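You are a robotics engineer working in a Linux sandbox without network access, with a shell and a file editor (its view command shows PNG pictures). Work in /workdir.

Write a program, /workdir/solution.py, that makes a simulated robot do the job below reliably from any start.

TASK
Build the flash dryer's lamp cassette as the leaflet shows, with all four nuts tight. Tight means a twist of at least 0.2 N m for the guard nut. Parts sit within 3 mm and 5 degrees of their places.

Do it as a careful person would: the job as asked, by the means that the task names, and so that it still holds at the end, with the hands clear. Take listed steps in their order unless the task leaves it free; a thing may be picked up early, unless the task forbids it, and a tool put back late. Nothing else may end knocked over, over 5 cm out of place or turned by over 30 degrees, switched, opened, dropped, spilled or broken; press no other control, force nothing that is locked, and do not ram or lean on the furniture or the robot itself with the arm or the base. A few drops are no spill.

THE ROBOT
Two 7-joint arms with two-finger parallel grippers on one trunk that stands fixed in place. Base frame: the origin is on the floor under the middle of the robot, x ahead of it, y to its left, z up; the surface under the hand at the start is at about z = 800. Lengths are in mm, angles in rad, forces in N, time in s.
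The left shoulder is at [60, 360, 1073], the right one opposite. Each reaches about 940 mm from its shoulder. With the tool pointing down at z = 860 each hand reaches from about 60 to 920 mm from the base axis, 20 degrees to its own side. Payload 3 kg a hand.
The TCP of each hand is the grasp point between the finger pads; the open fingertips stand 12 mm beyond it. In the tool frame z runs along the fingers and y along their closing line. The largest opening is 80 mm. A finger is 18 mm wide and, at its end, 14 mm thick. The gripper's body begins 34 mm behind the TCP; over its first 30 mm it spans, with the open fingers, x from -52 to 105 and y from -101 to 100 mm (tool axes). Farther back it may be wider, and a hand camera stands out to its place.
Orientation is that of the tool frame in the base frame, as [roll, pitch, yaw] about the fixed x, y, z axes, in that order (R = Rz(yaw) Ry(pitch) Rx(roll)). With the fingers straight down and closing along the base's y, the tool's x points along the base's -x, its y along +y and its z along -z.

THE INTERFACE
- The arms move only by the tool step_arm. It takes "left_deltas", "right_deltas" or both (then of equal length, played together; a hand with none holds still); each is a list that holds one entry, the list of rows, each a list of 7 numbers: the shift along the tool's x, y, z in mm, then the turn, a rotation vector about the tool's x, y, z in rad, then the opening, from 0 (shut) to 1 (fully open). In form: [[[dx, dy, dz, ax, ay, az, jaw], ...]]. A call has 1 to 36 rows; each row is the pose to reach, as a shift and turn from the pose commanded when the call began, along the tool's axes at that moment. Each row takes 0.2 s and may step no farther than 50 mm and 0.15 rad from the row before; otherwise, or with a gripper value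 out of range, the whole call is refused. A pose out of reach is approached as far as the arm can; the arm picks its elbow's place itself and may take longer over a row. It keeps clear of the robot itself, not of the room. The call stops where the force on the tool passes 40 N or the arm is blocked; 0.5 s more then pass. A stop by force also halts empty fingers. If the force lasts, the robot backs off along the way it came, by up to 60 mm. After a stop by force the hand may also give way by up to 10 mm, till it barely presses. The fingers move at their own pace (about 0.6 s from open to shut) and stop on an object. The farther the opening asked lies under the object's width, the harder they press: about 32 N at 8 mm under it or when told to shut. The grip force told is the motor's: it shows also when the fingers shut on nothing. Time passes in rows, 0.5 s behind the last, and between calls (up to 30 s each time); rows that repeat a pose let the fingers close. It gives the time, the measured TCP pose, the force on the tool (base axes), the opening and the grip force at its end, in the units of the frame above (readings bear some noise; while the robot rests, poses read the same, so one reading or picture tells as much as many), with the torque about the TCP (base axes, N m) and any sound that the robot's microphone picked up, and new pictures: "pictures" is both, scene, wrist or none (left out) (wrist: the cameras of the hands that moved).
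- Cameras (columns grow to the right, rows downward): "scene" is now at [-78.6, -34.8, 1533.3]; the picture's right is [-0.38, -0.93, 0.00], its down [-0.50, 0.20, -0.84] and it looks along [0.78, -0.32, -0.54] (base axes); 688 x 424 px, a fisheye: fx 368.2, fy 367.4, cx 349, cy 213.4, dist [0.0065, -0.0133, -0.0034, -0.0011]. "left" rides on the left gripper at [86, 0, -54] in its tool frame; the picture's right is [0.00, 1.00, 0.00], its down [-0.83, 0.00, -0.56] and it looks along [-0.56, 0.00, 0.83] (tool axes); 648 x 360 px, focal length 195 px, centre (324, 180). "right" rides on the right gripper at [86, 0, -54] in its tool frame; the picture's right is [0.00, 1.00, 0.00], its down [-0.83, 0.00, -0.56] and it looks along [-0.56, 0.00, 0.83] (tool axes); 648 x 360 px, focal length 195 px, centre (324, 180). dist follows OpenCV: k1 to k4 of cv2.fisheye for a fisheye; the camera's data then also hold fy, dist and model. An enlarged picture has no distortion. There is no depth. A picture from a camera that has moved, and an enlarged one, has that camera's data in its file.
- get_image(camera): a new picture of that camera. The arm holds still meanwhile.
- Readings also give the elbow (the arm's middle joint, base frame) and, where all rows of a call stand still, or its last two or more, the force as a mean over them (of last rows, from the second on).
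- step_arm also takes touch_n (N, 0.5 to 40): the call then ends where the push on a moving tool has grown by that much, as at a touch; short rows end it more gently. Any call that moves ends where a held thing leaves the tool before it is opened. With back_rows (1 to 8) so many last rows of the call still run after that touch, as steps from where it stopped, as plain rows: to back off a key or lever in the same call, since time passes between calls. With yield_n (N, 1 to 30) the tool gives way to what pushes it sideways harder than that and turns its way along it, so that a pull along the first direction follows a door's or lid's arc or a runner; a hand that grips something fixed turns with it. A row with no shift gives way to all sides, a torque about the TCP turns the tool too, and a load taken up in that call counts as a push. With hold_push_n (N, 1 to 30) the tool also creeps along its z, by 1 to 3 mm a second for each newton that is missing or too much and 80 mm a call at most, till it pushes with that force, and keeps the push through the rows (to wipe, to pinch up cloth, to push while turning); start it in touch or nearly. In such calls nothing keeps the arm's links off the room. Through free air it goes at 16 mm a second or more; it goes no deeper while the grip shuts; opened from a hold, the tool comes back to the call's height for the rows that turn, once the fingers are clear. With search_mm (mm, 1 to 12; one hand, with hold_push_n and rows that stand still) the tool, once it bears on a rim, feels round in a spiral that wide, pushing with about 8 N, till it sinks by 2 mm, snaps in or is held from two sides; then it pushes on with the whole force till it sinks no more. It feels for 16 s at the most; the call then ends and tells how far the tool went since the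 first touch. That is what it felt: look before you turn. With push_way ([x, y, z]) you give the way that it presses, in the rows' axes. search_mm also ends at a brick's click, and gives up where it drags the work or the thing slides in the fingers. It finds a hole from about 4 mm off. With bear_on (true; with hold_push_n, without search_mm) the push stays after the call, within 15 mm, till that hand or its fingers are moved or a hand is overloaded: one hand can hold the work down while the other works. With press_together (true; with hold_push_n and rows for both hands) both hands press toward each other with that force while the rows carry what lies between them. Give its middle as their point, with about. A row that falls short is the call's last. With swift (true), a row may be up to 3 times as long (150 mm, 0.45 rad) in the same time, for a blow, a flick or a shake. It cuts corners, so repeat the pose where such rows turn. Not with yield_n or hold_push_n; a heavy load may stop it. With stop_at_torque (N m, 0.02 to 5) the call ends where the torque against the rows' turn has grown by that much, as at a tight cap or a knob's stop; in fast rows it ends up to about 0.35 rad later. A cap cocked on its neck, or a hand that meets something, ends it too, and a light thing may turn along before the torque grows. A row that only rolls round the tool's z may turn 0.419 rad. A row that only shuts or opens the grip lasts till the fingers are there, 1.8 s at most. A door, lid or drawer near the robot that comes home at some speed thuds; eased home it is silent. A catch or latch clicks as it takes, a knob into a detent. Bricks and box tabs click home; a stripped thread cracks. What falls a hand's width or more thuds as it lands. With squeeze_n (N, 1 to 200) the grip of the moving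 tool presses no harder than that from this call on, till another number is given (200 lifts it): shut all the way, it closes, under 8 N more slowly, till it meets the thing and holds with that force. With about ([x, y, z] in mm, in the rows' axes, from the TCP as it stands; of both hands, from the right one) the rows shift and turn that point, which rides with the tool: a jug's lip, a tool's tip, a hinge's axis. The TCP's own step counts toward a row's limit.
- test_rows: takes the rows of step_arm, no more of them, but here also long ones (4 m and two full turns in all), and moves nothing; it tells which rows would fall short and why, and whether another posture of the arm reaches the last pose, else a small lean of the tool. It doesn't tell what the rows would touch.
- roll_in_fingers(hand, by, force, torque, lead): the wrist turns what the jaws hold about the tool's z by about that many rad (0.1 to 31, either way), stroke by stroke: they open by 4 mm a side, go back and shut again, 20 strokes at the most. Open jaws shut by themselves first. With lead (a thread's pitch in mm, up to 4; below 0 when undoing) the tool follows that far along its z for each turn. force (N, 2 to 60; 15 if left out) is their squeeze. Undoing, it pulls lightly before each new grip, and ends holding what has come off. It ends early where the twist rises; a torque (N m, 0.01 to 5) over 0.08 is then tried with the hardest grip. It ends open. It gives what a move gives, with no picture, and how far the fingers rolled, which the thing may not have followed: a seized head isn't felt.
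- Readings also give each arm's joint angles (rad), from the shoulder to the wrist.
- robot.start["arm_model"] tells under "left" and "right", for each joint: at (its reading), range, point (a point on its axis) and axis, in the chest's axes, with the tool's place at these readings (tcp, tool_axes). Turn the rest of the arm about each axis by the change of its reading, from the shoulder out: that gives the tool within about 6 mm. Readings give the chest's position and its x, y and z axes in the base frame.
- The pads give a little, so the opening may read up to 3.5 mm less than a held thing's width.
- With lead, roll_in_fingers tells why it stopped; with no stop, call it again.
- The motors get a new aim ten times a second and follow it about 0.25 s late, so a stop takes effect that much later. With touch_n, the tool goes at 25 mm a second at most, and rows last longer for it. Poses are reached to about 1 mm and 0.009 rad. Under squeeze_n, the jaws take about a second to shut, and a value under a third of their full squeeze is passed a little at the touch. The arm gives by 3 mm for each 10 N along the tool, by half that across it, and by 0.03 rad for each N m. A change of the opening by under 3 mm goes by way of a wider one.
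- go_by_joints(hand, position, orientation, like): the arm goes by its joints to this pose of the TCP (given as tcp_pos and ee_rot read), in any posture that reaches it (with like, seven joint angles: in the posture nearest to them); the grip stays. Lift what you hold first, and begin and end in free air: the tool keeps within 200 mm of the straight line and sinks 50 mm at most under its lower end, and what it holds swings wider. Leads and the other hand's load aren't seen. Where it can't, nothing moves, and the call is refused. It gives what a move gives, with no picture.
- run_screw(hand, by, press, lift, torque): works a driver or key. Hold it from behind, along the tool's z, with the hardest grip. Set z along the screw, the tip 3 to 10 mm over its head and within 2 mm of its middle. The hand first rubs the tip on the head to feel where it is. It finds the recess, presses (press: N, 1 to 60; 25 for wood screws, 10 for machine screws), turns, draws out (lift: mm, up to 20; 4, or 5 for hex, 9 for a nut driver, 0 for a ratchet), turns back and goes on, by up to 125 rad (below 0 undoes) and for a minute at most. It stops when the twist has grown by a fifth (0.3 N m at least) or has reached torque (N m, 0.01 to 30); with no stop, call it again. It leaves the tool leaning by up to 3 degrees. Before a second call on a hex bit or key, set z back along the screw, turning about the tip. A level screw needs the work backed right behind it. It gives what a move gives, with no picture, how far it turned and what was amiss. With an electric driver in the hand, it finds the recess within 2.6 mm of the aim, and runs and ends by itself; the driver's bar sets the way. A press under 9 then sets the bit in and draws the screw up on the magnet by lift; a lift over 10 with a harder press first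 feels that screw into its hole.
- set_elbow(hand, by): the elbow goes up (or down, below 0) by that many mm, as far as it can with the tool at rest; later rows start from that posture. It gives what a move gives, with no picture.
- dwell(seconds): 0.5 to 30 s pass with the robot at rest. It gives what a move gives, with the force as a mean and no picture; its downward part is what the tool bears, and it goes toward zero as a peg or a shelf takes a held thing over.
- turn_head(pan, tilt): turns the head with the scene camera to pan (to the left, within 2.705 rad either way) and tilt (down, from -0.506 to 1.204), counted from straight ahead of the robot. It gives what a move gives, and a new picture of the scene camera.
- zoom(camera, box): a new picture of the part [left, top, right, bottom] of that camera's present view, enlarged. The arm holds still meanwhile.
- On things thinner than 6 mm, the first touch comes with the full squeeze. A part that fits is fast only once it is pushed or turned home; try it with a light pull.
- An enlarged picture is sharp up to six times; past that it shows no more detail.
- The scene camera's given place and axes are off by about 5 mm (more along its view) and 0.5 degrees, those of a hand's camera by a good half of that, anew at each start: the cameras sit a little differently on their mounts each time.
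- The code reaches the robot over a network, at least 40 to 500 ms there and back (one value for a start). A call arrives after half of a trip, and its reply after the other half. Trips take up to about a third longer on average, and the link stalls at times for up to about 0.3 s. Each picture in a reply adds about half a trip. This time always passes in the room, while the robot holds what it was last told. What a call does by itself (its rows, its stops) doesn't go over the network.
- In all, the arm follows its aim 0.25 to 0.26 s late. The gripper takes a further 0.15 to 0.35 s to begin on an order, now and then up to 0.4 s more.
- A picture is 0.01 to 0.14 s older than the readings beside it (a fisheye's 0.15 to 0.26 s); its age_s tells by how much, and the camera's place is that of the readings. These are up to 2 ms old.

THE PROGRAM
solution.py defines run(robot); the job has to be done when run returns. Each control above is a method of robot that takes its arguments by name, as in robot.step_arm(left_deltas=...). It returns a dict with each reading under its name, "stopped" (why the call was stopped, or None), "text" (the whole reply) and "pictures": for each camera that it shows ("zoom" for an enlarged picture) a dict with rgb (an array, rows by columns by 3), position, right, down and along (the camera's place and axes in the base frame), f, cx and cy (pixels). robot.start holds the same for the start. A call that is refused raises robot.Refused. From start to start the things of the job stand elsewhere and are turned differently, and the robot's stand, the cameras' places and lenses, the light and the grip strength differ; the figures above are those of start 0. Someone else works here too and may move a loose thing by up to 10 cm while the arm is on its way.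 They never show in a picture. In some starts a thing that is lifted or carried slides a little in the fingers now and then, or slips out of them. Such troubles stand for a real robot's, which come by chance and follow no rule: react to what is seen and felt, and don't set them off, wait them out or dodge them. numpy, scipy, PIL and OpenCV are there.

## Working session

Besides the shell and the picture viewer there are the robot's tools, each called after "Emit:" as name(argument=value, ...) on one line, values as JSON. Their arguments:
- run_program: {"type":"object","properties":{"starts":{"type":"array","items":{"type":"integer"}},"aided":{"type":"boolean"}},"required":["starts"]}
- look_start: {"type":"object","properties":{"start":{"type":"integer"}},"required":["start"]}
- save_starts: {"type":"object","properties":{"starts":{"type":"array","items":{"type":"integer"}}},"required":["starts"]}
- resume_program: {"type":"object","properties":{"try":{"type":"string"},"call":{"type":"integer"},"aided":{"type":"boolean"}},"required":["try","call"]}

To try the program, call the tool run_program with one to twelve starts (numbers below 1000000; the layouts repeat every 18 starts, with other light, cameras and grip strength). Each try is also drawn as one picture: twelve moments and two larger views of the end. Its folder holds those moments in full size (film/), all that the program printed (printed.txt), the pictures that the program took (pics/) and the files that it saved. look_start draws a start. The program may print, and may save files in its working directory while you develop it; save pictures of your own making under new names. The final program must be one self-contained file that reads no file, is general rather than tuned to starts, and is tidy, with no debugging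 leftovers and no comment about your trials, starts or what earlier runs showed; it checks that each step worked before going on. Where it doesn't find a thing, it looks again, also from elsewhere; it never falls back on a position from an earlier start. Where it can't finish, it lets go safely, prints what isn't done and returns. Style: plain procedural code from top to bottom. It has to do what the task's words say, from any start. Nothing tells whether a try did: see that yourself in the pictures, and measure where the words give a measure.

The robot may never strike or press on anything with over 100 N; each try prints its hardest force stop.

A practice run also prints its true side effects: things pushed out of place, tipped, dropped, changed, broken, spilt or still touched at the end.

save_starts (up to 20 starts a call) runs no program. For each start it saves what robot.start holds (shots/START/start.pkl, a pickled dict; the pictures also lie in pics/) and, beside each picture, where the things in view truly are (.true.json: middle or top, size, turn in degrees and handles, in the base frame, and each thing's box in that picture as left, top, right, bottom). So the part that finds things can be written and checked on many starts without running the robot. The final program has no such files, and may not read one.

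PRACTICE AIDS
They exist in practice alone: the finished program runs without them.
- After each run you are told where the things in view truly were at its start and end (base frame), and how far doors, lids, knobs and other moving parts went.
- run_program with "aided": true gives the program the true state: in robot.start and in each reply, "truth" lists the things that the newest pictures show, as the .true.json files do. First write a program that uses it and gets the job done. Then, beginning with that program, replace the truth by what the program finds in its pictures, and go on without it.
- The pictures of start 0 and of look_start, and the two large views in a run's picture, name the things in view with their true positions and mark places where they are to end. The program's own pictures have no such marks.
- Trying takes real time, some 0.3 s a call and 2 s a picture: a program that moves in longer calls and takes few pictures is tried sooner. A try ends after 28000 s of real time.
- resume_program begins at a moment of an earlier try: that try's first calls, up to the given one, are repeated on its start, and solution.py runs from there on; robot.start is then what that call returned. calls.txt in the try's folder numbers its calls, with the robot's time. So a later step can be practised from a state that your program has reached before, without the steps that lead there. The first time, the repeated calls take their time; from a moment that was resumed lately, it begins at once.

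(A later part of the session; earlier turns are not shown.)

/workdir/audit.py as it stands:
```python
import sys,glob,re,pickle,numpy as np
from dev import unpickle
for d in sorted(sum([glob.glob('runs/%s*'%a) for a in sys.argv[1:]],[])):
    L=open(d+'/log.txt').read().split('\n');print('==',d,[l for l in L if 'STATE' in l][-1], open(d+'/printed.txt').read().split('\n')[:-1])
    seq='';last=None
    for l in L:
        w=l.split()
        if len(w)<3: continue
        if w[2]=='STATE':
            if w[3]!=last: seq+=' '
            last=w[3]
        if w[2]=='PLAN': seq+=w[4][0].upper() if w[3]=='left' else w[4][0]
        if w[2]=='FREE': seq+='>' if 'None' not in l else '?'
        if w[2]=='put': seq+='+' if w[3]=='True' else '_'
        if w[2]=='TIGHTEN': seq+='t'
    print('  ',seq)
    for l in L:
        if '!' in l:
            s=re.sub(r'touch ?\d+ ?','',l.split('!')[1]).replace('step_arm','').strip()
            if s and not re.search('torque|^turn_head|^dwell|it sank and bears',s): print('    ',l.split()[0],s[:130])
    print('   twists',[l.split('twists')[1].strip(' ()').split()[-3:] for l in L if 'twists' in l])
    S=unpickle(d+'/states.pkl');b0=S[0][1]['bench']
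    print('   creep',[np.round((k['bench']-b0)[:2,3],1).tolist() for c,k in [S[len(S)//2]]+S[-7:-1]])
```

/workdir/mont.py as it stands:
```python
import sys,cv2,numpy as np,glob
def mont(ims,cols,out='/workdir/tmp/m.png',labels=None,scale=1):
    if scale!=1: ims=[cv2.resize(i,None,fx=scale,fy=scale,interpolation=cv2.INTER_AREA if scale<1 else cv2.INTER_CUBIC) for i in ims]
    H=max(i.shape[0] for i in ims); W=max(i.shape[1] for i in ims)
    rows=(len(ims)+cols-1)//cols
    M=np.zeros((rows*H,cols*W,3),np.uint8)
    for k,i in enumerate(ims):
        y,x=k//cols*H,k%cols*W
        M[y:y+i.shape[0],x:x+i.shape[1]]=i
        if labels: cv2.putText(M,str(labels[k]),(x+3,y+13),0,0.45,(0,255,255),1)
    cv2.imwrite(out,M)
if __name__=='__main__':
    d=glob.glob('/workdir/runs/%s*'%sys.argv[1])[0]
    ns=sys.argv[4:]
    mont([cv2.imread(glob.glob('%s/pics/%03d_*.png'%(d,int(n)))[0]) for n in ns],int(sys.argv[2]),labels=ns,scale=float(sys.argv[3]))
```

```bash
cd /workdir && python3 audit.py 027 | cut -c1-220; cat lg; cat dev.py ed.py
```

```text
== runs/027_start32 2186 2749 STATE 0 open; real 3892 cpu 77 mem 427 ['a nut slipped out of the fingers', '4 of 4 nuts are tight']
    S+ S+ S+ S+ S+ S+ S_S+ S_S+ L+ L+ L+ L+ B+ B+ g+ N+ n+n+ n+ n+ ttttttttttt
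     142 left hand out of reach, approached as far as the arm can: row 5 (row 5: the arm is stretched; short by 5.0 mm and 0.0 rad)
     440 stopped in row 10 (right hand): the held thing left the tool; the commanded pose is now the measured one
   twists [['0.36', '0.30', '0.24'], ['0.06', '0.35', '0.14'], ['-0.11', '0.26', '0.27'], ['-0.11', '0.29', '0.34'], ['0.18', '0.09', '-0.03'], ['0.15', '0.18', '0.04'], ['0.11', '0.06', '0.01'], ['0.21', '0.13', '0.05']
   creep [[-0.9, 0.5], [-2.3, 0.4], [-2.3, 0.4], [-2.4, -0.2], [-2.3, 0.2], [-2.3, 0.2], [-2.1, 0.5]]
== runs/027_start33 83 187 STATE 19 open; real 156 cpu 31 mem 376 ['stopped: dev: no progress', 'not done: 8 saddle(s) not in place', 'not done: 4 lamp(s) not in place', 'not done: 2 bar(s) not in place', 'not done: 1 gu
    SSSS
   twists []
   creep [[0.0, 0.0], [0.0, 0.0], [0.0, 0.0], [0.0, 0.0], [0.0, 0.0], [0.0, 0.0], [0.0, 0.0]]
== runs/027_start35 720 1119 STATE 1 open; real 986 cpu 86 mem 383 ['a nut slipped out of the fingers', 'stopped: a nut is not to be found', 'not done: 1 nut(s) not in place', '0 of 4 nuts are tight']
    s+ s+ S+ S+ s+ s_s+ S_s+ S_s+ l+ L+ L+ L+ b+ b+ g+ n+ n+n+ n+ 
     467 heard: thud, thud, thud, thud stopped in row 8 (right hand): the held thing left the tool; the commanded pose is now the measured 
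     468 heard: thud, thud, thud, thud
   twists []
   creep [[-0.0, 0.0], [-0.1, -0.8], [-0.1, -0.8], [-0.1, -0.8], [-0.1, -0.8], [-0.1, -0.8], [-0.1, -0.8]]
== runs/027_start36 753 1440 STATE 0 open; real 1333 cpu 71 mem 404 ['a saddle slipped out of the fingers', '4 of 4 nuts are tight']
    S+ S+ S+ S+ S+ S+ S_s+ S_S_S+ L+ L+ L+ L+ B+ B+ g+ N+ n+ n+ n_n+ tttt
     94 the left tool went since the first touch: [0.9, 0.6, -0.2]
     165 stopped in row 11 (left hand): the held thing left the tool; the commanded pose is now the measured one
   twists [['0.36', '0.43', '0.52'], ['0.22', '0.35', '0.41'], ['0.42', '0.39', '0.40'], ['0.32', '0.52', '0.58']]
   creep [[0.7, 0.5], [-0.2, 0.2], [-0.4, -0.7], [-0.7, -0.2], [0.0, -0.4], [0.3, -1.0], [-0.1, -0.6]]
== runs/027_start40 432 947 STATE 8 open; real 683 cpu 89 mem 465 ['stopped: dev: no progress', 'not done: 1 lamp(s) not in place', 'not done: 2 bar(s) not in place', 'not done: 1 guard(s) not in place', 'not done: 4 nut
    s+ ss+ s+ s+ s+ s+ S_s+ S__s+ l+ L+ L+ >>>>>LL
   twists []
   creep [[-0.4, -0.3], [-0.1, -0.2], [-0.1, -0.2], [-0.1, -0.2], [-0.1, -0.2], [-0.1, -0.2], [-0.1, -0.2]]
== runs/027_start48 479 1135 STATE 19 open; real 1470 cpu 56 mem 369 ['stopped: dev: no progress', 'not done: 8 saddle(s) not in place', 'not done: 4 lamp(s) not in place', 'not done: 2 bar(s) not in place', 'not done: 1
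    S++++_S++++_S++++_S++++_S++++_S++++_S++++_S++++_
     56 the left tool went since the first touch: [3.0, 1.1, 0.1]
     66 the left tool went since the first touch: [1.1, 3.8, 0.1]
     76 the left tool went since the first touch: [-3.0, -0.8, -0.1]
     86 the left tool went since the first touch: [0.2, 2.0, 0.0]
     121 the left tool went since the first touch: [2.9, 1.2, 0.0]
     131 the left tool went since the first touch: [3.4, 1.2, 0.1]
     141 the left tool went since the first touch: [3.5, 1.4, 0.0]
     176 the left tool went since the first touch: [-0.2, 1.4, 0.0]
     186 the left tool went since the first touch: [-0.3, 1.9, 0.0]
     196 the left tool went since the first touch: [-4.0, -5.4, 0.0]
     221 the left tool went since the first touch: [1.3, 3.2, 0.2]
     231 the left tool went since the first touch: [0.8, 4.7, 0.1]
     241 the left tool went since the first touch: [0.1, 2.0, 0.0]
     251 the left tool went since the first touch: [3.3, 1.2, 0.3]
     276 the left tool went since the first touch: [3.0, 0.1, 0.0]
     286 the left tool went since the first touch: [2.9, 1.2, 0.0]
     296 the left tool went since the first touch: [3.1, 0.1, 0.0]
     306 the left tool went since the first touch: [2.8, 1.6, 0.0]
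     331 the left tool went since the first touch: [-1.1, 2.5, 0.2]
     341 the left tool went since the first touch: [3.1, 1.2, 0.0]
     351 the left tool went since the first touch: [1.8, 4.2, 0.2]
     361 the left tool went since the first touch: [3.3, 1.2, 0.1]
     386 the left tool went since the first touch: [-3.2, -0.7, 0.0]
     396 the left tool went since the first touch: [1.3, 1.6, 0.0]
     406 the left tool went since the first touch: [3.0, 1.3, 0.0]
     416 the left tool went since the first touch: [0.9, 1.8, 0.0]
     441 the left tool went since the first touch: [1.0, 4.4, 0.2]
     451 the left tool went since the first touch: [2.9, 1.1, 0.0]
     461 the left tool went since the first touch: [3.4, 1.8, 0.3]
     471 the left tool went since the first touch: [3.1, 1.2, 0.0]
   twists []
   creep [[-0.6, -2.1], [-1.3, -1.9], [-1.0, -2.1], [-0.6, -2.1], [-0.3, -2.1], [-0.3, -2.4], [-0.5, -2.4]]
== runs/027_start55 713 1378 STATE 0 open; real 1293 cpu 58 mem 398 ['4 of 4 nuts are tight']
    S+ S+ s+ s+ s+ S+ S+ s+ L+ L+ L+ L+ B+ b+ g+ N+ N+ n+ n+ tttt
   twists [['0.29', '0.30', '0.44'], ['0.25', '0.33', '0.52'], ['0.16', '0.41', '0.56'], ['0.34', '0.36', '0.46']]
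   creep [[0.2, -0.8], [-1.1, -1.3], [-0.5, -0.4], [-0.5, -0.2], [-1.0, -0.3], [-0.6, -0.2], [-0.7, 0.0]]
#!/bin/bash
awk -v a=$2 -v b=$3 '$1>=a && $1<=b' /workdir/runs/$1/log.txt | grep -v "${4:-there?\|rests\|refit\|bench}" | sed 's/out of reach, approached as far as the arm can: //; s/(1 is at the shoulder)//; s/stopped in row 2 .*it sank and bears.*/sank/; s/ at ([0-9 ]*) q/ q/' | cut -c1-170
import json,glob,cv2,numpy as np,pickle
from mont import mont
np.set_printoptions(precision=2,suppress=True,linewidth=170)
def load(run,n):
    d=glob.glob('/workdir/runs/%s*'%run)[0]
    p=glob.glob('%s/pics/%03d_*.png'%(d,n))[0]
    c=json.load(open(p[:-4]+'.json')); c={k:(np.array(v) if isinstance(v,list) else v) for k,v in c.items()}
    c['rgb']=cv2.imread(p)[...,::-1].copy(); return c
def ray(c,u,v):
    d=c['along']+c['right']*(u-c['cx'])/c['f']+c['down']*(v-c['cy'])/c['f']; return d/np.linalg.norm(d)
def onz(c,u,v,z,ax=2):
    d=ray(c,u,v); return c['position']+d*(z-c['position'][ax])/d[ax]
def tri(*obs):
    A=np.zeros((3,3));b=np.zeros(3)
    for c,u,v in obs:
        d=ray(c,u,v);M=np.eye(3)-np.outer(d,d);A+=M;b+=M@c['position']
    return np.linalg.solve(A,b)
def mkview(c):
    T=np.eye(4); R=np.column_stack([c['right'],c['down'],c['along']]); u,s,vt=np.linalg.svd(R); T[:3,:3]=u@vt; T[:3,3]=c['position']
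    return dict(rgb=c['rgb'],pose=T,f=c['f'],centre=np.array([c['cx']-.5,c['cy']-.5]),fingers=[],slopes={})
def draw(G,view,things,others=(),scale=1,gain=1):
    im=cv2.resize(view['rgb'][...,::-1],None,fx=scale,fy=scale,interpolation=cv2.INTER_CUBIC); im=np.clip(im*float(gain),0,255).astype(np.uint8)
    cols=[(0,0,255),(0,255,0),(255,0,255),(255,255,0)]
    for k,(shape,T) in enumerate(things):
        p,w=G['shown_edges'](view,shape,T,others)
        for u,v in (G['project'](view,G['carry'](T,p))+.5)*scale-.5:
            cv2.circle(im,(int(u*16),int(v*16)),8,cols[k%4],-1,cv2.LINE_AA,4)
    return im
def fmt(a):
    if isinstance(a,np.ndarray) and a.shape==(): a=float(a)
    if isinstance(a,np.ndarray) and a.shape==(4,4):
        return '<%.1f %.1f %.1f y%.1f t%.1f>'%(*a[:3,3],np.degrees(np.arctan2(a[1,0],a[0,0])),np.degrees(np.arccos(np.clip(a[2,2],-1,1))))
    if isinstance(a,(float,np.floating)): return '%.2f'%a
    if isinstance(a,(tuple,list,np.ndarray)): return '('+' '.join(fmt(x) for x in a)+')'
    return str(a)
def trace(*a): print(*[fmt(x) for x in a])
def src(G):
    for f in sorted(glob.glob('/workdir/src/*.py')): exec(compile(open(f).read(),f,'exec'),G)
def unpickle(p):
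    out=[]
    with open(p,'rb') as f:
        while True:
            try: out.append(pickle.load(f))
            except EOFError: return out
class Run:
    """views by call number: R[n]; job state at or before call n: R.job(n)"""
    def __init__(s,G,run):
        s.G=G;s.d=glob.glob('/workdir/runs/%s*'%run)[0] if '_' not in run else '/workdir/runs/'+run;V=unpickle(s.d+'/views.pkl');P=sorted(glob.glob(s.d+'/pics/*_zoom.png'),key=lambda p:int(p.split('/')[-1].split('_')[0]))
        assert len(V)==len(P),(len(V),len(P));s.V={v['call']:dict(v,path=p) for v,p in zip(V,P)};s.S=unpickle(s.d+'/states.pkl')
    def __getitem__(s,n):
        G=s.G;v=dict(s.V[n],rgb=cv2.imread(s.V[n]['path'])[...,::-1].copy(),slopes={},fingers=[])
        if v['camera']!='scene': v['fingers']=[(G['model'](blocks=G['finger_blocks'](v['gap']-1)+G['HAND_BLOCKS'][:1]),v['tool'])]
        return v
    def im(s,n,gain=1): return np.clip(cv2.imread(s.V[n]['path'])*float(gain),0,255).astype('uint8')
    def job(s,n):
        import copy
        j=copy.deepcopy([k for c,k in s.S if c<=n][-1]);[p.setdefault('detours',0) for p in j['parts']];j['readings']={'chest position':[0,0,1073]};j['fixed']=s.G['fixed_heights'](j);return j
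    def show(s,ns,cols=3,scale=.66,gain=1): mont([s.im(n,gain) for n in ns],cols,labels=ns,scale=scale)
def edit(f,*pairs):
    import glob
    p=glob.glob('/workdir/src/%s_*.py'%f)[0] if len(f)==1 else f;s=open(p).read()
    for a,b in zip(pairs[::2],pairs[1::2]):
        if isinstance(a,tuple):
            i=s.index(a[0]);j=s.index(a[1],i+1) if a[1] else len(s);s=s[:i]+b+s[j:]
        else:
            assert s.count(a)==1,(s.count(a),a);s=s.replace(a,b)
    open(p,'w').write(s)
```

```bash
cd /workdir && cut -c1-200 runs/027_start33/log.txt | grep -v travel | head -90
```

```text
5 8 bench 0.69
8 12 leaflet (0.92 220) <232.6 78.7 -17.2 y-2.1 t34.3>
16 36 calibrated right (3.47 -1.00 0.40) (-3.13 2.39 4.59 0.81 -0.04 2.13) <675.0 -30.0 820.4 y0.0 t0.0> ((0.84 856) (0.73 993) (0.89 818) (0.90 953))
27 75 calibrated left (0.53 2.19 -1.23) (0.33 0.66 -0.34 -0.25 -0.57 1.41) <675.3 -30.0 819.6 y-0.0 t0.0> ((0.83 866) (0.75 1002) (0.89 859) (0.89 944))
31 91 scene (0.02 -1.56 -6.78) (4.30 0.55 -2.33 -1.02 -0.03 0.01) (0.78 1061)
32 91 leaflet (0.99 225) <234.3 78.0 -16.9 y-1.1 t29.2>
32 91 STATE 19 open; real 55 cpu 4 mem 274
39 91    there? guard <743.9 -289.2 821.6 y-0.0 t0.0> 0.79 1650 0.57
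39 91    there? bar <547.9 229.7 824.6 y89.9 t0.0> 0.92 316 0.79
39 91    there? bar <547.4 -289.2 824.6 y89.9 t0.0> 0.98 329 0.83
39 91    there? lamp <792.7 229.9 828.3 y89.9 t0.0> 0.82 442 0.96
39 91    there? lamp <891.1 256.6 805.8 y94.7 t0.0> 0.67 243 0.73
39 91    there? lamp <754.8 229.8 828.3 y90.0 t0.0> 0.81 445 0.96
39 91    there? lamp <716.8 229.7 828.3 y90.0 t0.0> 0.78 435 0.95
39 91    there? nut <500.5 -131.4 808.2 y-0.0 t3.7> 0.96 80 1.00
39 91    there? nut <502.9 -316.3 810.1 y-100.0 t17.7> 0.96 74 1.00
39 91    there? nut <612.7 -396.5 820.1 y0.1 t3.3> 0.91 162 1.00
39 91    there? nut <640.7 -458.5 808.0 y-0.5 t2.2> 0.87 166 0.99
39 91    there? saddle <583.7 347.5 823.9 y12.9 t1.2> 0.82 141 0.25
39 91    there? saddle <601.6 300.6 823.9 y179.8 t0.9> 0.83 250 0.24
39 91    there? saddle <657.6 381.7 811.8 y166.9 t0.7> 0.78 294 0.17
39 91    there? saddle <682.5 133.7 823.8 y100.9 t0.6> 0.90 275 0.26
39 91    there? saddle <623.6 136.8 823.7 y82.2 t0.4> 0.68 309 0.24
39 91    there? saddle <522.8 -32.8 823.8 y45.5 t0.9> 0.92 280 0.23
39 91    there? saddle <770.3 57.6 855.8 y24.1 t0.9> 0.75 278 0.13
39 91    there? saddle <708.9 397.9 812.0 y62.6 t2.0> 0.78 292 0.15
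39 91 STATE 19 open; real 86 cpu 16 mem 369
39 91 PLAN left saddle <770.3 57.6 855.8 y24.1 t0.9> <770.2 57.6 862.8 y138.1 t179.1> 34.38 True 5.03
41 115   refit saddle <770.3 57.6 855.8 y24.1 t0.9> -> <775.8 50.7 841.2 y21.4 t1.7> -19.82
41 115   rests <778.6 48.0 833.6 y21.8 t0.0> False True -18.53
41 115    there? saddle <775.8 50.7 841.2 y21.4 t1.7> 0.35 104 0.00
41 115    there? saddle <762.7 40.9 835.4 y-3.5 t91.7> 0.46 82 0.00
41 115 STATE 19 open; real 95 cpu 18 mem 369
50 124    there? guard <743.8 -289.2 821.6 y-0.0 t0.0> 0.78 1602 0.57
50 124    there? bar <547.9 229.7 824.6 y89.9 t0.0> 0.92 316 0.80
50 124    there? bar <547.4 -289.2 824.6 y89.9 t0.0> 0.98 327 0.83
50 124    there? lamp <792.7 229.9 828.3 y89.9 t0.0> 0.83 415 0.96
50 124    there? lamp <891.2 256.5 805.8 y94.7 t0.0> 0.66 243 0.73
50 124    there? lamp <754.8 229.8 828.3 y90.0 t0.0> 0.83 420 0.96
50 124    there? lamp <716.9 229.7 828.3 y90.0 t0.0> 0.80 410 0.95
50 124    there? nut <500.5 -131.4 808.2 y-0.0 t3.7> 0.96 80 1.00
50 124    there? nut <502.9 -316.4 810.1 y-100.0 t17.7> 0.96 74 1.00
50 124    there? nut <612.8 -396.4 820.1 y0.1 t3.3> 0.90 162 1.00
50 124    there? nut <640.7 -458.5 808.0 y-0.5 t2.2> 0.87 166 0.99
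50 124    there? saddle <583.7 347.5 823.9 y12.9 t1.2> 0.77 115 0.22
50 124    there? saddle <601.6 300.6 823.9 y179.8 t0.9> 0.83 251 0.24
50 124    there? saddle <657.5 381.7 811.8 y166.9 t0.7> 0.80 294 0.17
50 124    there? saddle <682.4 133.7 823.8 y100.8 t0.6> 0.93 267 0.25
50 124    there? saddle <623.5 136.8 823.7 y82.2 t0.4> 0.69 309 0.23
50 124    there? saddle <522.7 -32.9 823.8 y45.5 t0.9> 0.93 280 0.23
50 124    there? saddle <708.8 397.9 812.0 y62.7 t2.0> 0.78 292 0.15
50 124    there? saddle <770.3 57.7 855.8 y24.2 t1.0> 0.77 278 0.13
50 124 STATE 19 open; real 105 cpu 20 mem 376
50 124 PLAN left saddle <770.3 57.7 855.8 y24.2 t1.0> <770.2 57.6 862.8 y138.2 t179.0> 34.38 True 5.03
52 136   refit saddle <770.3 57.7 855.8 y24.2 t1.0> -> <770.1 65.7 856.1 y23.1 t2.8> -21.50
52 136   rests <770.9 64.9 855.6 y23.2 t0.0> True False -14.57
52 136    there? saddle <770.9 64.9 855.6 y23.2 t0.0> 0.39 115 0.00
52 136    there? saddle <762.3 65.3 844.8 y12.2 t152.0> 0.43 117 0.01
52 136 STATE 19 open; real 111 cpu 22 mem 376
61 145    there? guard <743.8 -289.2 821.6 y-0.0 t0.0> 0.78 1602 0.57
61 145    there? bar <547.9 229.7 824.6 y89.9 t0.0> 0.92 316 0.80
61 145    there? bar <547.4 -289.2 824.6 y89.9 t0.0> 0.98 329 0.83
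61 145    there? lamp <792.7 229.9 828.3 y89.9 t0.0> 0.83 415 0.96
61 145    there? lamp <891.2 256.6 805.8 y94.7 t0.0> 0.67 243 0.73
61 145    there? lamp <754.8 229.8 828.3 y90.0 t0.0> 0.82 420 0.96
61 145    there? lamp <716.9 229.7 828.3 y90.0 t0.0> 0.79 412 0.95
61 145    there? nut <500.5 -131.4 808.2 y-0.0 t3.7> 0.96 80 1.00
61 145    there? nut <502.9 -316.4 810.1 y-100.0 t17.7> 0.95 74 1.00
61 145    there? nut <612.8 -396.5 820.1 y0.1 t3.3> 0.91 162 1.00
61 145    there? nut <640.7 -458.5 808.0 y-0.5 t2.2> 0.87 166 1.00
61 145    there? saddle <583.7 347.5 823.9 y12.9 t1.2> 0.80 115 0.22
61 145    there? saddle <601.6 300.6 823.9 y179.8 t0.9> 0.83 251 0.24
61 145    there? saddle <657.5 381.7 811.8 y166.9 t0.7> 0.80 294 0.17
61 145    there? saddle <682.4 133.7 823.8 y100.8 t0.6> 0.93 271 0.25
61 145    there? saddle <623.5 136.8 823.7 y82.2 t0.4> 0.68 309 0.23
61 145    there? saddle <522.7 -32.9 823.8 y45.5 t0.9> 0.93 280 0.23
61 145    there? saddle <708.8 397.9 812.0 y62.7 t2.0> 0.78 292 0.15
61 145    there? saddle <770.3 57.6 855.8 y24.1 t1.0> 0.77 278 0.13
61 145 STATE 19 open; real 122 cpu 24 mem 376
61 145 PLAN left saddle <770.3 57.6 855.8 y24.1 t1.0> <770.2 57.5 862.8 y138.1 t179.0> 34.38 True 5.03
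63 157   refit saddle <770.3 57.6 855.8 y24.1 t1.0> -> <774.4 58.6 843.6 y29.6 t5.4> -17.08
63 157   rests <778.5 55.1 831.6 y28.3 t0.0> False True -22.03
63 157    there? saddle <774.4 58.6 843.6 y29.6 t5.4> 0.38 97 0.00
63 157    there? saddle <765.6 64.9 837.3 y15.5 t151.8> 0.48 110 0.00
63 157 STATE 19 open; real 128 cpu 26 mem 376
72 166    there? guard <743.9 -289.2 821.6 y-0.0 t0.0> 0.78 1602 0.57
72 166    there? bar <547.9 229.7 824.6 y89.9 t0.0> 0.90 316 0.79
72 166    there? bar <547.4 -289.2 824.6 y89.9 t0.0> 0.98 327 0.83
72 166    there? lamp <792.7 229.9 828.3 y89.9 t0.0> 0.83 415 0.96
72 166    there? lamp <891.1 256.5 805.8 y94.7 t0.0> 0.67 243 0.73
```

```bash
cd /workdir && ./lg 027_start48 0 125 "travel" | cut -c1-160 | head -120
```

```text
5 8 bench 0.71
8 12 leaflet (1.00 222) <237.9 -25.5 -17.1 y5.7 t30.7>
16 35 calibrated right (4.34 -0.28 2.32) (0.56 0.98 2.57 0.81 1.61 2.49) <725.1 -30.4 819.7 y-0.2 t0.0> ((0.84 862) (0.75 980) (0.88 881) (0.90 953))
27 74 calibrated left (-0.41 -2.49 -5.38) (1.76 13.85 -25.31 -3.53 -5.23 5.84) <723.9 -30.6 818.9 y1.6 t0.0> ((0.33 882) (0.50 1023) (0.84 889) (0.81 960))
31 88 scene (20.68 1.15 -1.97) (0.98 -19.44 -12.05 -1.06 0.19 -0.01) (0.78 1058)
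32 88 leaflet (1.00 227) <237.1 -25.3 -16.9 y5.1 t29.1>
32 88 STATE 19 open; real 54 cpu 5 mem 270
39 88    there? guard <823.4 -318.9 820.9 y3.2 t0.0> 0.82 1600 0.57
39 88    there? bar <589.0 225.4 823.9 y91.6 t0.0> 0.88 334 0.90
39 88    there? bar <603.1 -293.7 823.9 y91.4 t0.0> 0.97 346 0.91
39 88    there? lamp <833.4 231.8 827.6 y91.6 t0.0> 0.83 451 0.96
39 88    there? lamp <757.7 230.0 827.6 y91.6 t0.0> 0.81 449 0.95
39 88    there? lamp <795.5 231.0 827.6 y91.5 t0.0> 0.82 453 0.96
39 88    there? lamp <942.5 312.7 805.1 y121.4 t0.0> 0.60 253 0.74
39 88    there? nut <714.9 -184.6 819.5 y0.1 t3.8> 0.89 221 1.00
39 88    there? nut <550.6 -51.0 807.4 y-0.1 t3.3> 0.98 150 1.00
39 88    there? nut <708.1 -457.8 807.4 y-0.1 t3.0> 0.91 166 0.99
39 88    there? nut <631.2 -459.7 807.5 y-0.0 t3.6> 0.93 87 1.00
39 88    there? saddle <530.1 194.8 811.3 y-81.1 t91.2> 0.88 252 0.56
39 88    there? saddle <824.2 382.4 809.0 y24.1 t89.8> 0.71 272 0.28
39 88    there? saddle <530.7 294.5 809.2 y39.2 t90.4> 0.79 137 0.45
39 88    there? saddle <573.4 35.9 823.8 y-5.3 t3.8> 0.83 125 0.27
39 88    there? saddle <626.1 354.0 823.3 y13.3 t1.8> 0.81 233 0.20
39 88    there? saddle <876.9 -12.8 823.4 y89.9 t2.0> 0.81 234 0.11
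39 88    there? saddle <702.7 211.4 823.3 y37.1 t1.5> 0.77 396 0.18
39 88    there? saddle <895.1 178.4 823.5 y37.4 t2.8> 0.74 179 0.08
39 88 STATE 19 open; real 89 cpu 20 mem 369
39 88 PLAN left saddle <702.7 211.4 823.3 y37.1 t1.5> <702.6 211.2 830.3 y127.1 t178.5> 34.00 True 0.52
41 114   refit saddle <702.7 211.4 823.3 y37.1 t1.5> -> <711.6 211.5 822.9 y37.2 t1.0> 53.05
41 114   rests <711.6 211.4 822.9 y37.2 t0.0> True False 50.60
41 114    there? saddle <711.6 211.4 822.9 y37.2 t0.0> 0.92 124 0.06
43 117   refit saddle <711.6 211.4 822.9 y37.2 t0.0> -> <710.9 212.2 824.6 y37.3 t0.9> 96.74
43 117   rests <711.6 211.2 822.9 y37.3 t0.0> True False 82.13
43 117    there? saddle <711.6 211.2 822.9 y37.3 t0.0> 0.91 112 0.02
43 117  replan (<711.6 211.2 829.9 y127.3 t180.0> <0.0 0.0 7.0 y90.0 t180.0> 34.00 True 0.02)
45 121   at part (0.17 -0.06 1.00) (0.50 -0.10 -0.10)
46 122   holding 19.60 20 33.00 (-0.10 -0.30 -0.60)
47 123  put True <778.5 58.9 830.9 y91.6 t0.0> 0.02
50 127   grip <0.1 0.0 8.0 y90.0 t180.0> -> <-0.1 -0.7 7.3 y89.5 t177.7> (0.87 0.82 0.71)
50 127    there? saddle <779.6 58.8 857.6 y91.8 t2.3> 0.96 187 0.00
50 127   bench (-1.44 -1.52 -0.00) 27.57 (0.36 490)
53 130   grip <-0.1 -0.7 7.3 y89.5 t177.7> -> <-0.0 -0.7 7.3 y89.3 t177.8> (0.85 0.80 0.70)
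53 130    there? saddle <777.2 57.6 842.6 y92.0 t0.1> 0.94 183 0.03
53 130   bench (0.51 -0.46 0.00) 27.84 (0.37 414)
55 133     ! step_arm touch 3 
55 133   short (0.49 0.29 9.29) (0.30 -0.70 0.00)
56 151     ! step_arm the left tool went since the first touch: [3.0, 1.1, 0.1]
56 151   short (3.40 1.25 9.19) (-1.40 -3.40 7.00)
57 152   pull (0.10 2.60 6.70) (-0.30 -0.50 0.00)
57 152  put True <777.5 57.0 830.9 y91.6 t0.0> 0.03
60 154   grip <-0.0 -0.7 7.3 y89.3 t177.8> -> <-0.1 -0.7 7.3 y89.2 t177.7> (0.86 0.81 0.72)
60 154    there? saddle <777.4 56.9 856.7 y91.8 t0.3> 0.94 183 0.05
60 154   bench (-0.44 -0.18 0.00) 28.19 (0.38 499)
63 157   grip <-0.1 -0.7 7.3 y89.2 t177.7> -> <-0.0 -0.7 7.2 y89.1 t177.8> (0.85 0.80 0.71)
63 157    there? saddle <778.0 56.8 842.8 y92.0 t0.3> 0.94 179 0.00
63 157   bench (0.12 0.19 0.00) 28.62 (0.33 410)
65 160     ! step_arm touch 3 
65 160   short (0.46 0.12 9.46) (-0.40 0.50 0.40)
66 177     ! step_arm the left tool went since the first touch: [1.1, 3.8, 0.1]
66 177   short (1.10 3.86 9.47) (-1.00 -1.30 8.50)
67 179   pull (-0.70 1.10 6.70) (0.10 0.10 0.20)
67 179  put True <777.1 56.8 830.9 y91.6 t0.0> 0.03
70 181   grip <-0.0 -0.7 7.2 y89.1 t177.8> -> <-0.1 -0.7 7.4 y89.0 t177.7> (0.86 0.81 0.71)
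70 181    there? saddle <776.8 57.2 856.1 y91.7 t0.1> 0.94 179 0.02
70 181   bench (-0.32 0.19 0.00) 28.53 (0.36 482)
73 183   grip <-0.1 -0.7 7.4 y89.0 t177.7> -> <-0.0 -0.7 7.3 y88.9 t177.8> (0.86 0.81 0.71)
73 183    there? saddle <777.5 57.0 843.7 y91.7 t0.2> 0.94 179 0.01
73 183   bench (0.75 -0.16 0.00) 28.99 (0.34 421)
75 186     ! step_arm touch 2 
75 186   short (0.00 0.23 9.62) (0.10 0.10 0.50)
76 204     ! step_arm the left tool went since the first touch: [-3.0, -0.8, -0.1]
76 204   short (-2.50 -1.13 9.23) (0.90 -2.70 9.00)
77 205   pull (-0.60 2.30 6.50) (0.80 -0.30 0.80)
77 205  put True <776.7 57.0 830.9 y91.6 t0.0> 0.03
80 207   grip <-0.0 -0.7 7.3 y88.9 t177.8> -> <-0.1 -0.7 7.4 y88.9 t177.8> (0.86 0.81 0.71)
80 207    there? saddle <777.1 57.4 856.3 y91.6 t0.2> 0.94 180 0.00
80 207   bench (0.08 -0.35 0.00) 28.77 (0.35 487)
83 209   grip <-0.1 -0.7 7.4 y88.9 t177.8> -> <0.1 -0.7 7.2 y88.8 t177.9> (0.84 0.79 0.69)
83 209    there? saddle <776.3 56.6 844.1 y91.7 t0.4> 0.92 180 0.01
83 209   bench (0.50 0.22 0.00) 29.15 (0.36 419)
84 212     ! step_arm touch 1 
85 213     ! step_arm touch 3 
85 213   short (0.73 -0.45 9.63) (0.00 -0.10 0.70)
86 230     ! step_arm the left tool went since the first touch: [0.2, 2.0, 0.0]
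86 230   short (0.87 1.22 9.44) (-3.30 -3.30 7.90)
87 232   pull (0.00 2.60 6.90) (-0.80 -0.80 -0.20)
87 232  put False <647.8 137.3 823.4 y31.2 t2.1> 6.28
90 236   grip <0.1 -0.7 7.2 y88.8 t177.9> -> <0.1 -0.7 7.2 y88.7 t177.8> (0.80 0.75 0.65)
90 236    there? saddle <648.9 137.1 840.0 y31.4 t2.0> 0.89 173 0.00
90 236   bench (-0.08 0.35 -0.00) 29.16 (0.22 266)
91 238     ! step_arm touch 4 
91 238   aside (-1.01 0.34 0.21)
94 241   refit saddle <647.6 137.7 822.9 y31.2 t0.0> -> <647.1 137.3 823.3 y31.2 t1.7> 46.98
94 241   rests <647.4 136.8 822.9 y31.1 t0.0> True False 42.29
94 241    there? saddle <647.4 136.8 822.9 y31.1 t0.0> 0.94 102 0.00
94 241 STATE 19 open; real 274 cpu 24 mem 369
94 241 PLAN left saddle <647.4 136.8 822.9 y31.1 t0.0> <647.4 136.8 829.9 y121.1 t180.0> 34.00 True 0.02
96 245   refit saddle <647.4 136.8 822.9 y31.1 t0.0> -> <646.9 138.0 823.2 y31.3 t1.3> 49.14
96 245   rests <647.0 137.7 822.9 y31.2 t0.0> True False 50.32
96 245    there? saddle <647.0 137.7 822.9 y31.2 t0.0> 0.94 112 0.10
98 248   refit saddle <647.0 137.7 822.9 y31.2 t0.0> -> <646.6 138.4 824.2 y31.4 t1.3> 94.79
98 248   rests <647.1 137.5 822.9 y31.2 t0.0> True False 88.15
98 248    there? saddle <647.1 137.5 822.9 y31.2 t0.0> 0.96 110 0.00
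98 248  replan (<647.1 137.5 829.9 y121.2 t180.0> <0.0 0.0 7.0 y90.0 t180.0> 34.00 True 0.02)
100 252   at part (-0.09 1.17 -0.10) (0.10 0.20 -0.10)
101 253   holding 19.80 20 32.70 (-0.20 -0.40 -0.70)
102 254  put True <777.2 56.9 830.9 y91.7 t0.0> 0.02
105 258   grip <-1.0 0.0 6.9 y90.0 t180.0> -> <-0.8 -0.7 6.2 y89.6 t178.2> (0.86 0.81 0.71)
105 258    there? saddle <775.5 55.2 856.7 y91.9 t1.4> 0.93 186 0.02
105 258   bench (-0.23 0.27 0.00) 29.36 (0.32 485)
108 261   grip <-0.8 -0.7 6.2 y89.6 t178.2> -> <-0.8 -0.8 6.2 y89.3 t178.1> (0.84 0.79 0.53)
108 261    there? saddle <778.3 57.4 843.3 y92.1 t0.1> 0.93 187 0.02
108 261   bench (0.34 0.00 0.00) 29.46 (0.36 415)
110 264     ! step_arm touch 2 
110 264   short (0.65 -0.43 9.39) (0.40 -0.70 0.00)
111 272     ! step_arm the left tool went since the first touch: [5.4, 0.8, -8.4] sank
111 272   short (6.46 0.07 0.99) (-0.30 0.60 0.60)
111 272   short (6.46 0.07 0.99) (-0.30 0.60 0.60)
112 273   pull (-0.10 0.40 11.90) (0.00 0.00 0.10)
112 273  put True <777.6 56.9 830.9 y91.7 t0.0> 0.03
```

```bash
cd /workdir && grep -n "FREE\|PLAN\|pushed\|replan" runs/027_start40/log.txt | tail -22 | cut -c1-220; ./lg 027_start35 455 480 | cut -c1-200
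```

```text
309:226 448 PLAN right saddle <605.1 -5.5 824.3 y16.1 t0.0> <605.1 -5.5 831.3 y-73.9 t180.0> 34.00 True 0.50
319:232 467  replan (<605.4 -5.2 831.3 y-73.9 t180.0> <0.0 0.0 7.0 y90.0 t180.0> 34.00 True 0.01)
357:256 496 PLAN right lamp <754.0 78.8 829.0 y90.0 t0.0> <753.3 78.5 832.9 y-89.2 t168.8> 23.00 True 2.03
366:260 512  replan (<753.0 78.7 832.9 y-89.3 t168.8> <-0.0 0.0 4.0 y180.0 t175.0> 23.00 True 1.53)
383:275 536 PLAN left lamp <791.7 78.9 829.0 y90.0 t0.0> <791.7 79.6 833.0 y90.0 t170.0> 27.00 True 2.02
393:281 554  replan (<791.4 81.1 832.9 y90.1 t170.0> <-0.0 0.0 4.0 y180.0 t170.0> 27.00 True 1.52)
410:296 578 PLAN left lamp <652.6 235.2 806.5 y3.1 t0.0> <674.6 236.4 813.5 y3.1 t180.0> 20.00 True 3.98
419:300 587  replan (<652.2 236.0 813.5 y3.2 t180.0> <-0.0 0.0 7.0 y180.0 t180.0> 20.00 True 3.58)
446:322 637 FREE lamp <866.8 -98.6 806.5 y90.6 t0.0> (right <867.6 -218.1 816.2 y-179.4 t170.0> <866.9 -153.1 816.2 y-179.4 t170.0>)
448:326 668   pushed (0.57 -0.70 -0.31) (0.30 -1.10 0.30)
466:337 689 FREE lamp <866.0 -40.7 806.5 y90.9 t0.0> (right <867.1 -160.2 817.2 y0.9 t160.0> <866.1 -95.2 817.2 y0.9 t160.0>)
468:341 710   pushed (-1.15 1.24 -0.88) (0.40 0.20 0.50)
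487:354 741 FREE lamp <865.0 19.2 806.5 y91.0 t0.0> (right <866.8 -100.3 817.5 y1.0 t155.0> <865.6 -35.3 817.5 y1.0 t155.0>)
490:361 771   pushed (-0.94 1.55 -0.91) (0.60 -0.40 0.50)
509:373 800 FREE lamp <864.0 79.7 806.5 y90.8 t0.0> (right <865.8 -42.9 820.7 y-2.9 t150.0> <865.2 2.1 820.7 y-2.9 t150.0>)
512:379 827   pushed (0.09 -0.23 -0.84) (-0.50 -0.60 -0.60)
541:399 875 FREE lamp <889.5 104.9 806.5 y84.6 t0.0> (left <907.7 103.2 817.8 y-5.4 t145.0> <882.8 105.5 817.8 y-5.4 t145.0>)
543:403 893   pushed (-1.20 0.30 -0.12) (0.40 -0.50 1.00)
553:409 902 PLAN left lamp <874.0 105.9 806.5 y87.4 t0.0> <876.4 200.9 817.4 y86.6 t168.8> 16.00 False 24.50
562:413 914  replan (<876.4 200.9 817.4 y86.6 t168.8> <-93.7 0.0 19.3 y180.0 t175.0> 16.00 False 24.50)
579:425 928 PLAN left lamp <874.1 105.9 806.5 y87.5 t0.0> <876.4 200.9 817.4 y86.6 t168.8> 16.00 False 26.99
588:429 941  replan (<876.3 201.0 817.4 y86.6 t168.8> <-93.7 0.0 19.3 y180.0 t175.0> 16.00 False 26.49)
455 795     ! step_arm touch 2 
455 795   pull (0.00 0.00 0.00) (0.00 -0.40 -0.70)
458 798 STATE 3 open; real 728 cpu 66 mem 383
458 798 PLAN right nut <520.9 -175.6 819.7 y-0.3 t3.2> <520.5 -175.5 826.2 y-160.3 t176.8> 40.00 True 0.02
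459 802   travel right <520.5 -175.5 926.2 y-160.3 t176.8> q (0.23 0.06 0.15 2.43 -0.09 0.61 0.12) (155 -326 1383)
461 805   travel right <519.5 -174.8 869.7 y-160.3 t176.8> q (0.23 0.19 0.14 2.44 -0.14 0.47 0.15) (196 -316 1368)
462 805  replan (<519.9 -174.9 826.2 y-158.4 t180.0> <-0.0 0.0 6.5 y180.0 t180.0> 40.00 True 0.03)
464 809   at part (-0.19 0.37 -0.34) (0.20 -0.20 1.00)
465 810   holding 24.70 26 23.70 (0.00 0.20 0.20)
466 812  put True <585.6 -217.8 869.7 y119.8 t0.0> 0.01
467 814     ! step_arm heard: thud, thud, thud, thud stopped in row 8 (right hand): the held thing left the tool; the commanded pose is now the measured one
467 814   travel right <585.7 -217.8 900.3 y-60.2 t180.0> q (0.10 0.21 0.24 2.37 -0.08 0.57 -0.45) (203 -325 1367)
467 814 STATE 3 open; real 738 cpu 67 mem 383
468 819     ! step_arm heard: thud, thud, thud, thud
468 819   travel right <380.0 -640.0 1080.0 y180.0 t180.0> q (-0.44 -0.39 -0.26 2.44 -0.12 1.08 -0.62) (8.00 -360 1395)
477 829   travel left <804.9 199.5 999.8 y167.8 t180.0> q (-0.01 0.83 0.38 1.06 -0.29 1.31 0.12) (346 336 1232)
```

```bash
cd /workdir && grep "TIGHTEN\|twists\|stroke" runs/027_start32/log.txt | cut -c1-170 | head -60; grep -c twists runs/027_start32/log.txt; for d in runs/02[257]_*; do echo $d $(grep holding $d/log.txt | head -1 | awk '{print $6}'); done
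```

```text
523 798 TIGHTEN right <585.5 107.2 882.3 y50.0 t180.0> 5.06
528 813   stroke False 5.07 <585.1 109.0 882.3 y119.7 t179.9> (-0.01 -0.01 0.01) (3.60 2.30 -0.30) 9.10
533 823   stroke False 5.07 <586.1 107.5 880.0 y119.8 t179.7> (0.00 0.04 -0.01) (-1.30 -0.40 0.60) 13.60
538 832   stroke False 5.07 <586.0 107.7 879.3 y119.4 t179.9> (0.01 0.03 -0.04) (0.10 0.10 -0.60) 9.40
543 842   stroke False 5.07 <585.9 107.8 879.3 y119.3 t179.8> (0.02 0.03 -0.01) (4.00 1.30 0.70) 14.00
548 852   stroke False 5.07 <585.9 107.4 877.8 y119.3 t179.7> (0.00 0.07 0.01) (4.70 3.50 0.30) 8.50
553 862   stroke False 5.07 <585.8 107.5 877.7 y119.7 t179.6> (0.03 0.03 -0.01) (-0.50 4.40 -0.20) 9.70
558 872   stroke False 5.07 <585.8 107.6 876.3 y119.3 t179.9> (-0.04 -0.03 0.00) (1.20 3.10 0.00) 12.90
563 880   stroke True 0.98 <586.7 107.1 876.2 y-6.7 t179.9> (-0.03 0.00 0.13) (2.60 0.40 0.90) 14.30
584 902   twists (0.19 0.24 0.35 0.26 0.22 0.19 0.16 0.04 0.04 0.04 0.06 -0.09 -0.05 0.06 0.36 0.30 0.24)
584 902   stroke False 1.19 <584.7 107.9 877.1 y-18.2 t179.8> (0.02 -0.06 0.24) (1.10 0.10 0.30) 23.20
589 907   stroke True 0.42 <585.1 107.4 875.9 y25.4 t179.8> (-0.03 0.00 0.01) (-0.40 0.80 0.60) 12.60
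610 928   twists (-0.03 -0.05 -0.09 0.24 0.37 0.27 0.24 0.16 0.15 0.11 0.06 0.05 -0.05 -0.07 0.06 0.35 0.14)
610 928   stroke False 1.18 <585.7 108.0 876.3 y-18.0 t179.8> (-0.12 0.10 0.14) (1.00 5.10 0.30) 23.50
615 935   stroke True 0.43 <586.4 108.2 876.9 y25.5 t179.7> (-0.05 -0.02 0.02) (-1.10 0.00 1.90) 12.00
636 956   twists (0.05 -0.03 -0.10 0.11 0.31 0.25 0.27 0.18 0.13 0.07 0.08 0.01 -0.01 -0.09 -0.11 0.26 0.27)
636 956   stroke False 1.18 <585.3 108.1 876.4 y-17.6 t179.9> (-0.01 0.01 0.27) (-0.30 2.60 -0.90) 23.60
641 962   stroke True 0.50 <585.3 107.6 875.2 y21.3 t179.6> (-0.08 -0.08 0.16) (0.70 0.70 -0.70) 12.20
662 984   twists (-0.01 0.01 -0.07 0.05 0.31 0.28 0.16 0.21 0.21 0.13 0.06 0.04 -0.08 -0.07 -0.11 0.29 0.34)
662 984   stroke False 1.18 <586.8 107.6 876.5 y-18.0 t179.8> (-0.04 0.00 0.34) (1.50 4.50 0.80) 23.30
675 999 TIGHTEN left <585.6 107.1 876.1 y-110.0 t180.0> 5.06
680 1010   stroke True 0.13 <586.6 109.1 876.5 y-117.7 t179.4> (-0.06 -0.03 0.10) (-0.60 -1.90 -0.30) 13.10
701 1030   twists (0.20 0.16 0.18 0.17 0.04 0.02 -0.01 -0.06 -0.16 0.36 0.32 0.20 0.21 0.20 0.18 0.09 -0.03)
701 1030   stroke False 1.19 <585.6 107.9 876.6 y-178.1 t179.7> (0.08 0.06 -0.03) (-0.60 1.50 0.60) 22.90
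706 1036   stroke True 0.07 <586.2 108.5 876.4 y-114.0 t179.7> (-0.02 0.01 0.10) (1.00 0.70 0.50) 12.60
727 1057   twists (0.17 0.25 0.19 0.06 0.04 0.00 0.00 -0.09 -0.12 0.16 0.38 0.26 0.22 0.19 0.15 0.18 0.04)
727 1057   stroke False 1.19 <585.9 108.2 876.8 y-178.1 t180.0> (0.15 -0.01 0.04) (0.70 0.10 0.50) 22.50
732 1062   stroke True 0.04 <586.0 107.8 875.9 y-112.5 t179.9> (-0.06 -0.04 0.13) (0.10 -1.10 -0.30) 12.00
753 1083   twists (0.22 0.16 0.14 0.13 0.07 0.07 -0.01 -0.02 -0.12 0.18 0.28 0.20 0.19 0.10 0.11 0.06 0.01)
753 1083   stroke False 1.19 <585.5 107.9 876.6 y-177.9 t179.8> (0.02 0.02 0.01) (-1.80 0.40 0.60) 23.00
758 1088   stroke True 0.03 <585.4 106.3 875.5 y-112.2 t180.0> (-0.04 0.00 0.13) (-1.30 -1.10 0.90) 12.20
779 1110   twists (0.26 0.13 0.18 0.13 0.01 0.01 -0.01 -0.05 -0.09 0.11 0.37 0.19 0.27 0.22 0.21 0.13 0.05)
779 1110   stroke False 1.20 <586.2 108.1 876.5 y-178.2 t180.0> (0.03 0.04 0.05) (-1.80 1.40 0.90) 23.00
784 1119   stroke False 5.06 <585.0 108.7 875.6 y-40.5 t179.8> (-0.01 0.01 0.11) (-0.50 3.40 0.00) 14.50
789 1126   stroke True 0.09 <585.7 108.2 875.9 y-115.9 t179.5> (-0.03 -0.05 0.16) (0.20 -0.40 -0.30) 12.50
810 1147   twists (0.24 0.26 0.23 0.05 0.08 -0.03 -0.07 -0.05 -0.10 0.15 0.36 0.21 0.14 0.13 0.10 0.08 0.03)
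810 1147   stroke False 1.20 <585.4 108.3 876.2 y-178.5 t179.7> (-0.13 0.03 0.03) (-3.10 3.20 0.90) 23.10
815 1154   stroke True 0.82 <585.9 108.3 876.6 y-157.2 t179.6> (-0.04 -0.02 0.09) (0.50 -0.20 0.60) 12.10
836 1175   twists (0.21 0.18 0.12 0.04 0.10 0.00 -0.01 -0.11 -0.15 -0.05 0.29 0.23 0.18 0.10 0.14 0.12 0.09)
836 1175   stroke False 1.19 <585.7 108.2 875.5 y-178.2 t179.8> (0.06 0.06 0.09) (-0.90 0.70 2.10) 23.20
841 1182   stroke True 1.81 <586.1 107.4 876.7 y146.0 t179.7> (-0.09 0.03 0.05) (-0.90 2.30 -0.30) 13.50
862 1204   twists (0.28 0.26 0.11 0.12 0.14 -0.01 -0.03 -0.10 -0.05 -0.13 0.33 0.29 0.29 0.12 0.09 0.10 0.10)
862 1204   stroke False 1.20 <586.3 107.7 876.2 y-178.7 t180.0> (-0.08 -0.01 0.10) (-0.60 -0.10 0.50) 23.10
874 1214 TIGHTEN left <586.0 107.8 876.1 y-110.0 t180.0> 5.06
879 1225   stroke True 0.06 <585.3 107.0 876.4 y-113.3 t179.9> (-0.05 -0.01 0.16) (-0.10 -0.50 -0.50) 12.70
900 1246   twists (0.26 0.23 0.19 0.14 0.09 0.11 0.02 0.02 -0.10 -0.19 0.31 0.34 0.24 0.20 0.21 0.18 0.09)
900 1246   stroke False 1.19 <585.9 107.9 876.4 y-177.8 t179.9> (0.00 0.01 0.09) (-0.20 0.90 2.70) 22.90
905 1251   stroke True 0.03 <585.4 107.8 875.4 y-111.9 t179.6> (-0.03 0.01 0.17) (1.20 -0.80 -1.20) 13.00
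926 1272   twists (0.31 0.16 0.22 0.11 0.06 0.04 0.01 -0.07 -0.08 -0.08 0.17 0.26 0.33 0.19 0.20 0.17 0.08)
926 1272   stroke False 1.19 <584.3 108.0 875.6 y-177.8 t179.9> (0.00 0.03 0.08) (-0.50 -2.60 1.60) 23.40
931 1278   stroke True 0.09 <586.0 108.6 876.2 y-115.6 t179.8> (-0.09 -0.09 0.13) (1.70 1.40 0.40) 11.50
952 1299   twists (0.30 0.28 0.22 0.14 0.18 0.12 0.03 -0.02 -0.05 -0.11 0.08 0.27 0.30 0.16 0.18 0.13 0.14)
952 1299   stroke False 1.19 <586.0 107.7 876.1 y-178.2 t179.8> (-0.04 -0.04 0.14) (-1.00 2.80 1.00) 22.70
957 1304   stroke True 0.09 <585.4 108.3 875.7 y-115.8 t179.9> (-0.04 0.00 0.16) (-0.30 0.30 0.50) 11.00
978 1325   twists (0.35 0.27 0.24 0.19 0.20 0.13 0.06 -0.01 -0.02 -0.04 -0.12 0.34 0.31 0.18 0.18 0.16 0.17)
978 1325   stroke False 1.19 <585.7 107.8 876.6 y-178.0 t179.7> (0.03 0.02 0.17) (-0.50 -0.60 0.00) 22.60
983 1330   stroke True 0.02 <585.7 107.7 875.7 y-111.6 t179.9> (-0.02 -0.01 0.14) (-0.70 -2.80 0.20) 9.80
1004 1352   twists (0.36 0.27 0.28 0.19 0.17 0.16 0.05 0.04 -0.04 -0.12 -0.15 0.36 0.20 0.19 0.23 0.13 0.08)
1004 1352   stroke False 1.18 <585.0 108.2 876.2 y-178.1 t179.9> (0.18 0.02 0.08) (0.40 -1.00 1.10) 23.40
1009 1357   stroke True 0.16 <585.2 107.0 876.1 y-119.9 t179.9> (-0.02 0.04 0.08) (-1.60 -1.70 0.90) 12.30
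55
runs/022_start0 31.80
runs/022_start19 35.30
runs/022_start20 37.70
runs/022_start23 24.90
runs/022_start25 41.10
runs/022_start34 40.60
runs/025_start21 26.60
runs/025_start24 27.70
runs/025_start26 25.60
runs/025_start27 29.30
runs/025_start28 23.70
runs/025_start29 34.00
runs/025_start31 23.50
runs/027_start32 23.20
runs/027_start33
runs/027_start35 24.10
runs/027_start36 43.60
runs/027_start40 41.00
runs/027_start48 33.00
runs/027_start55 36.70
```

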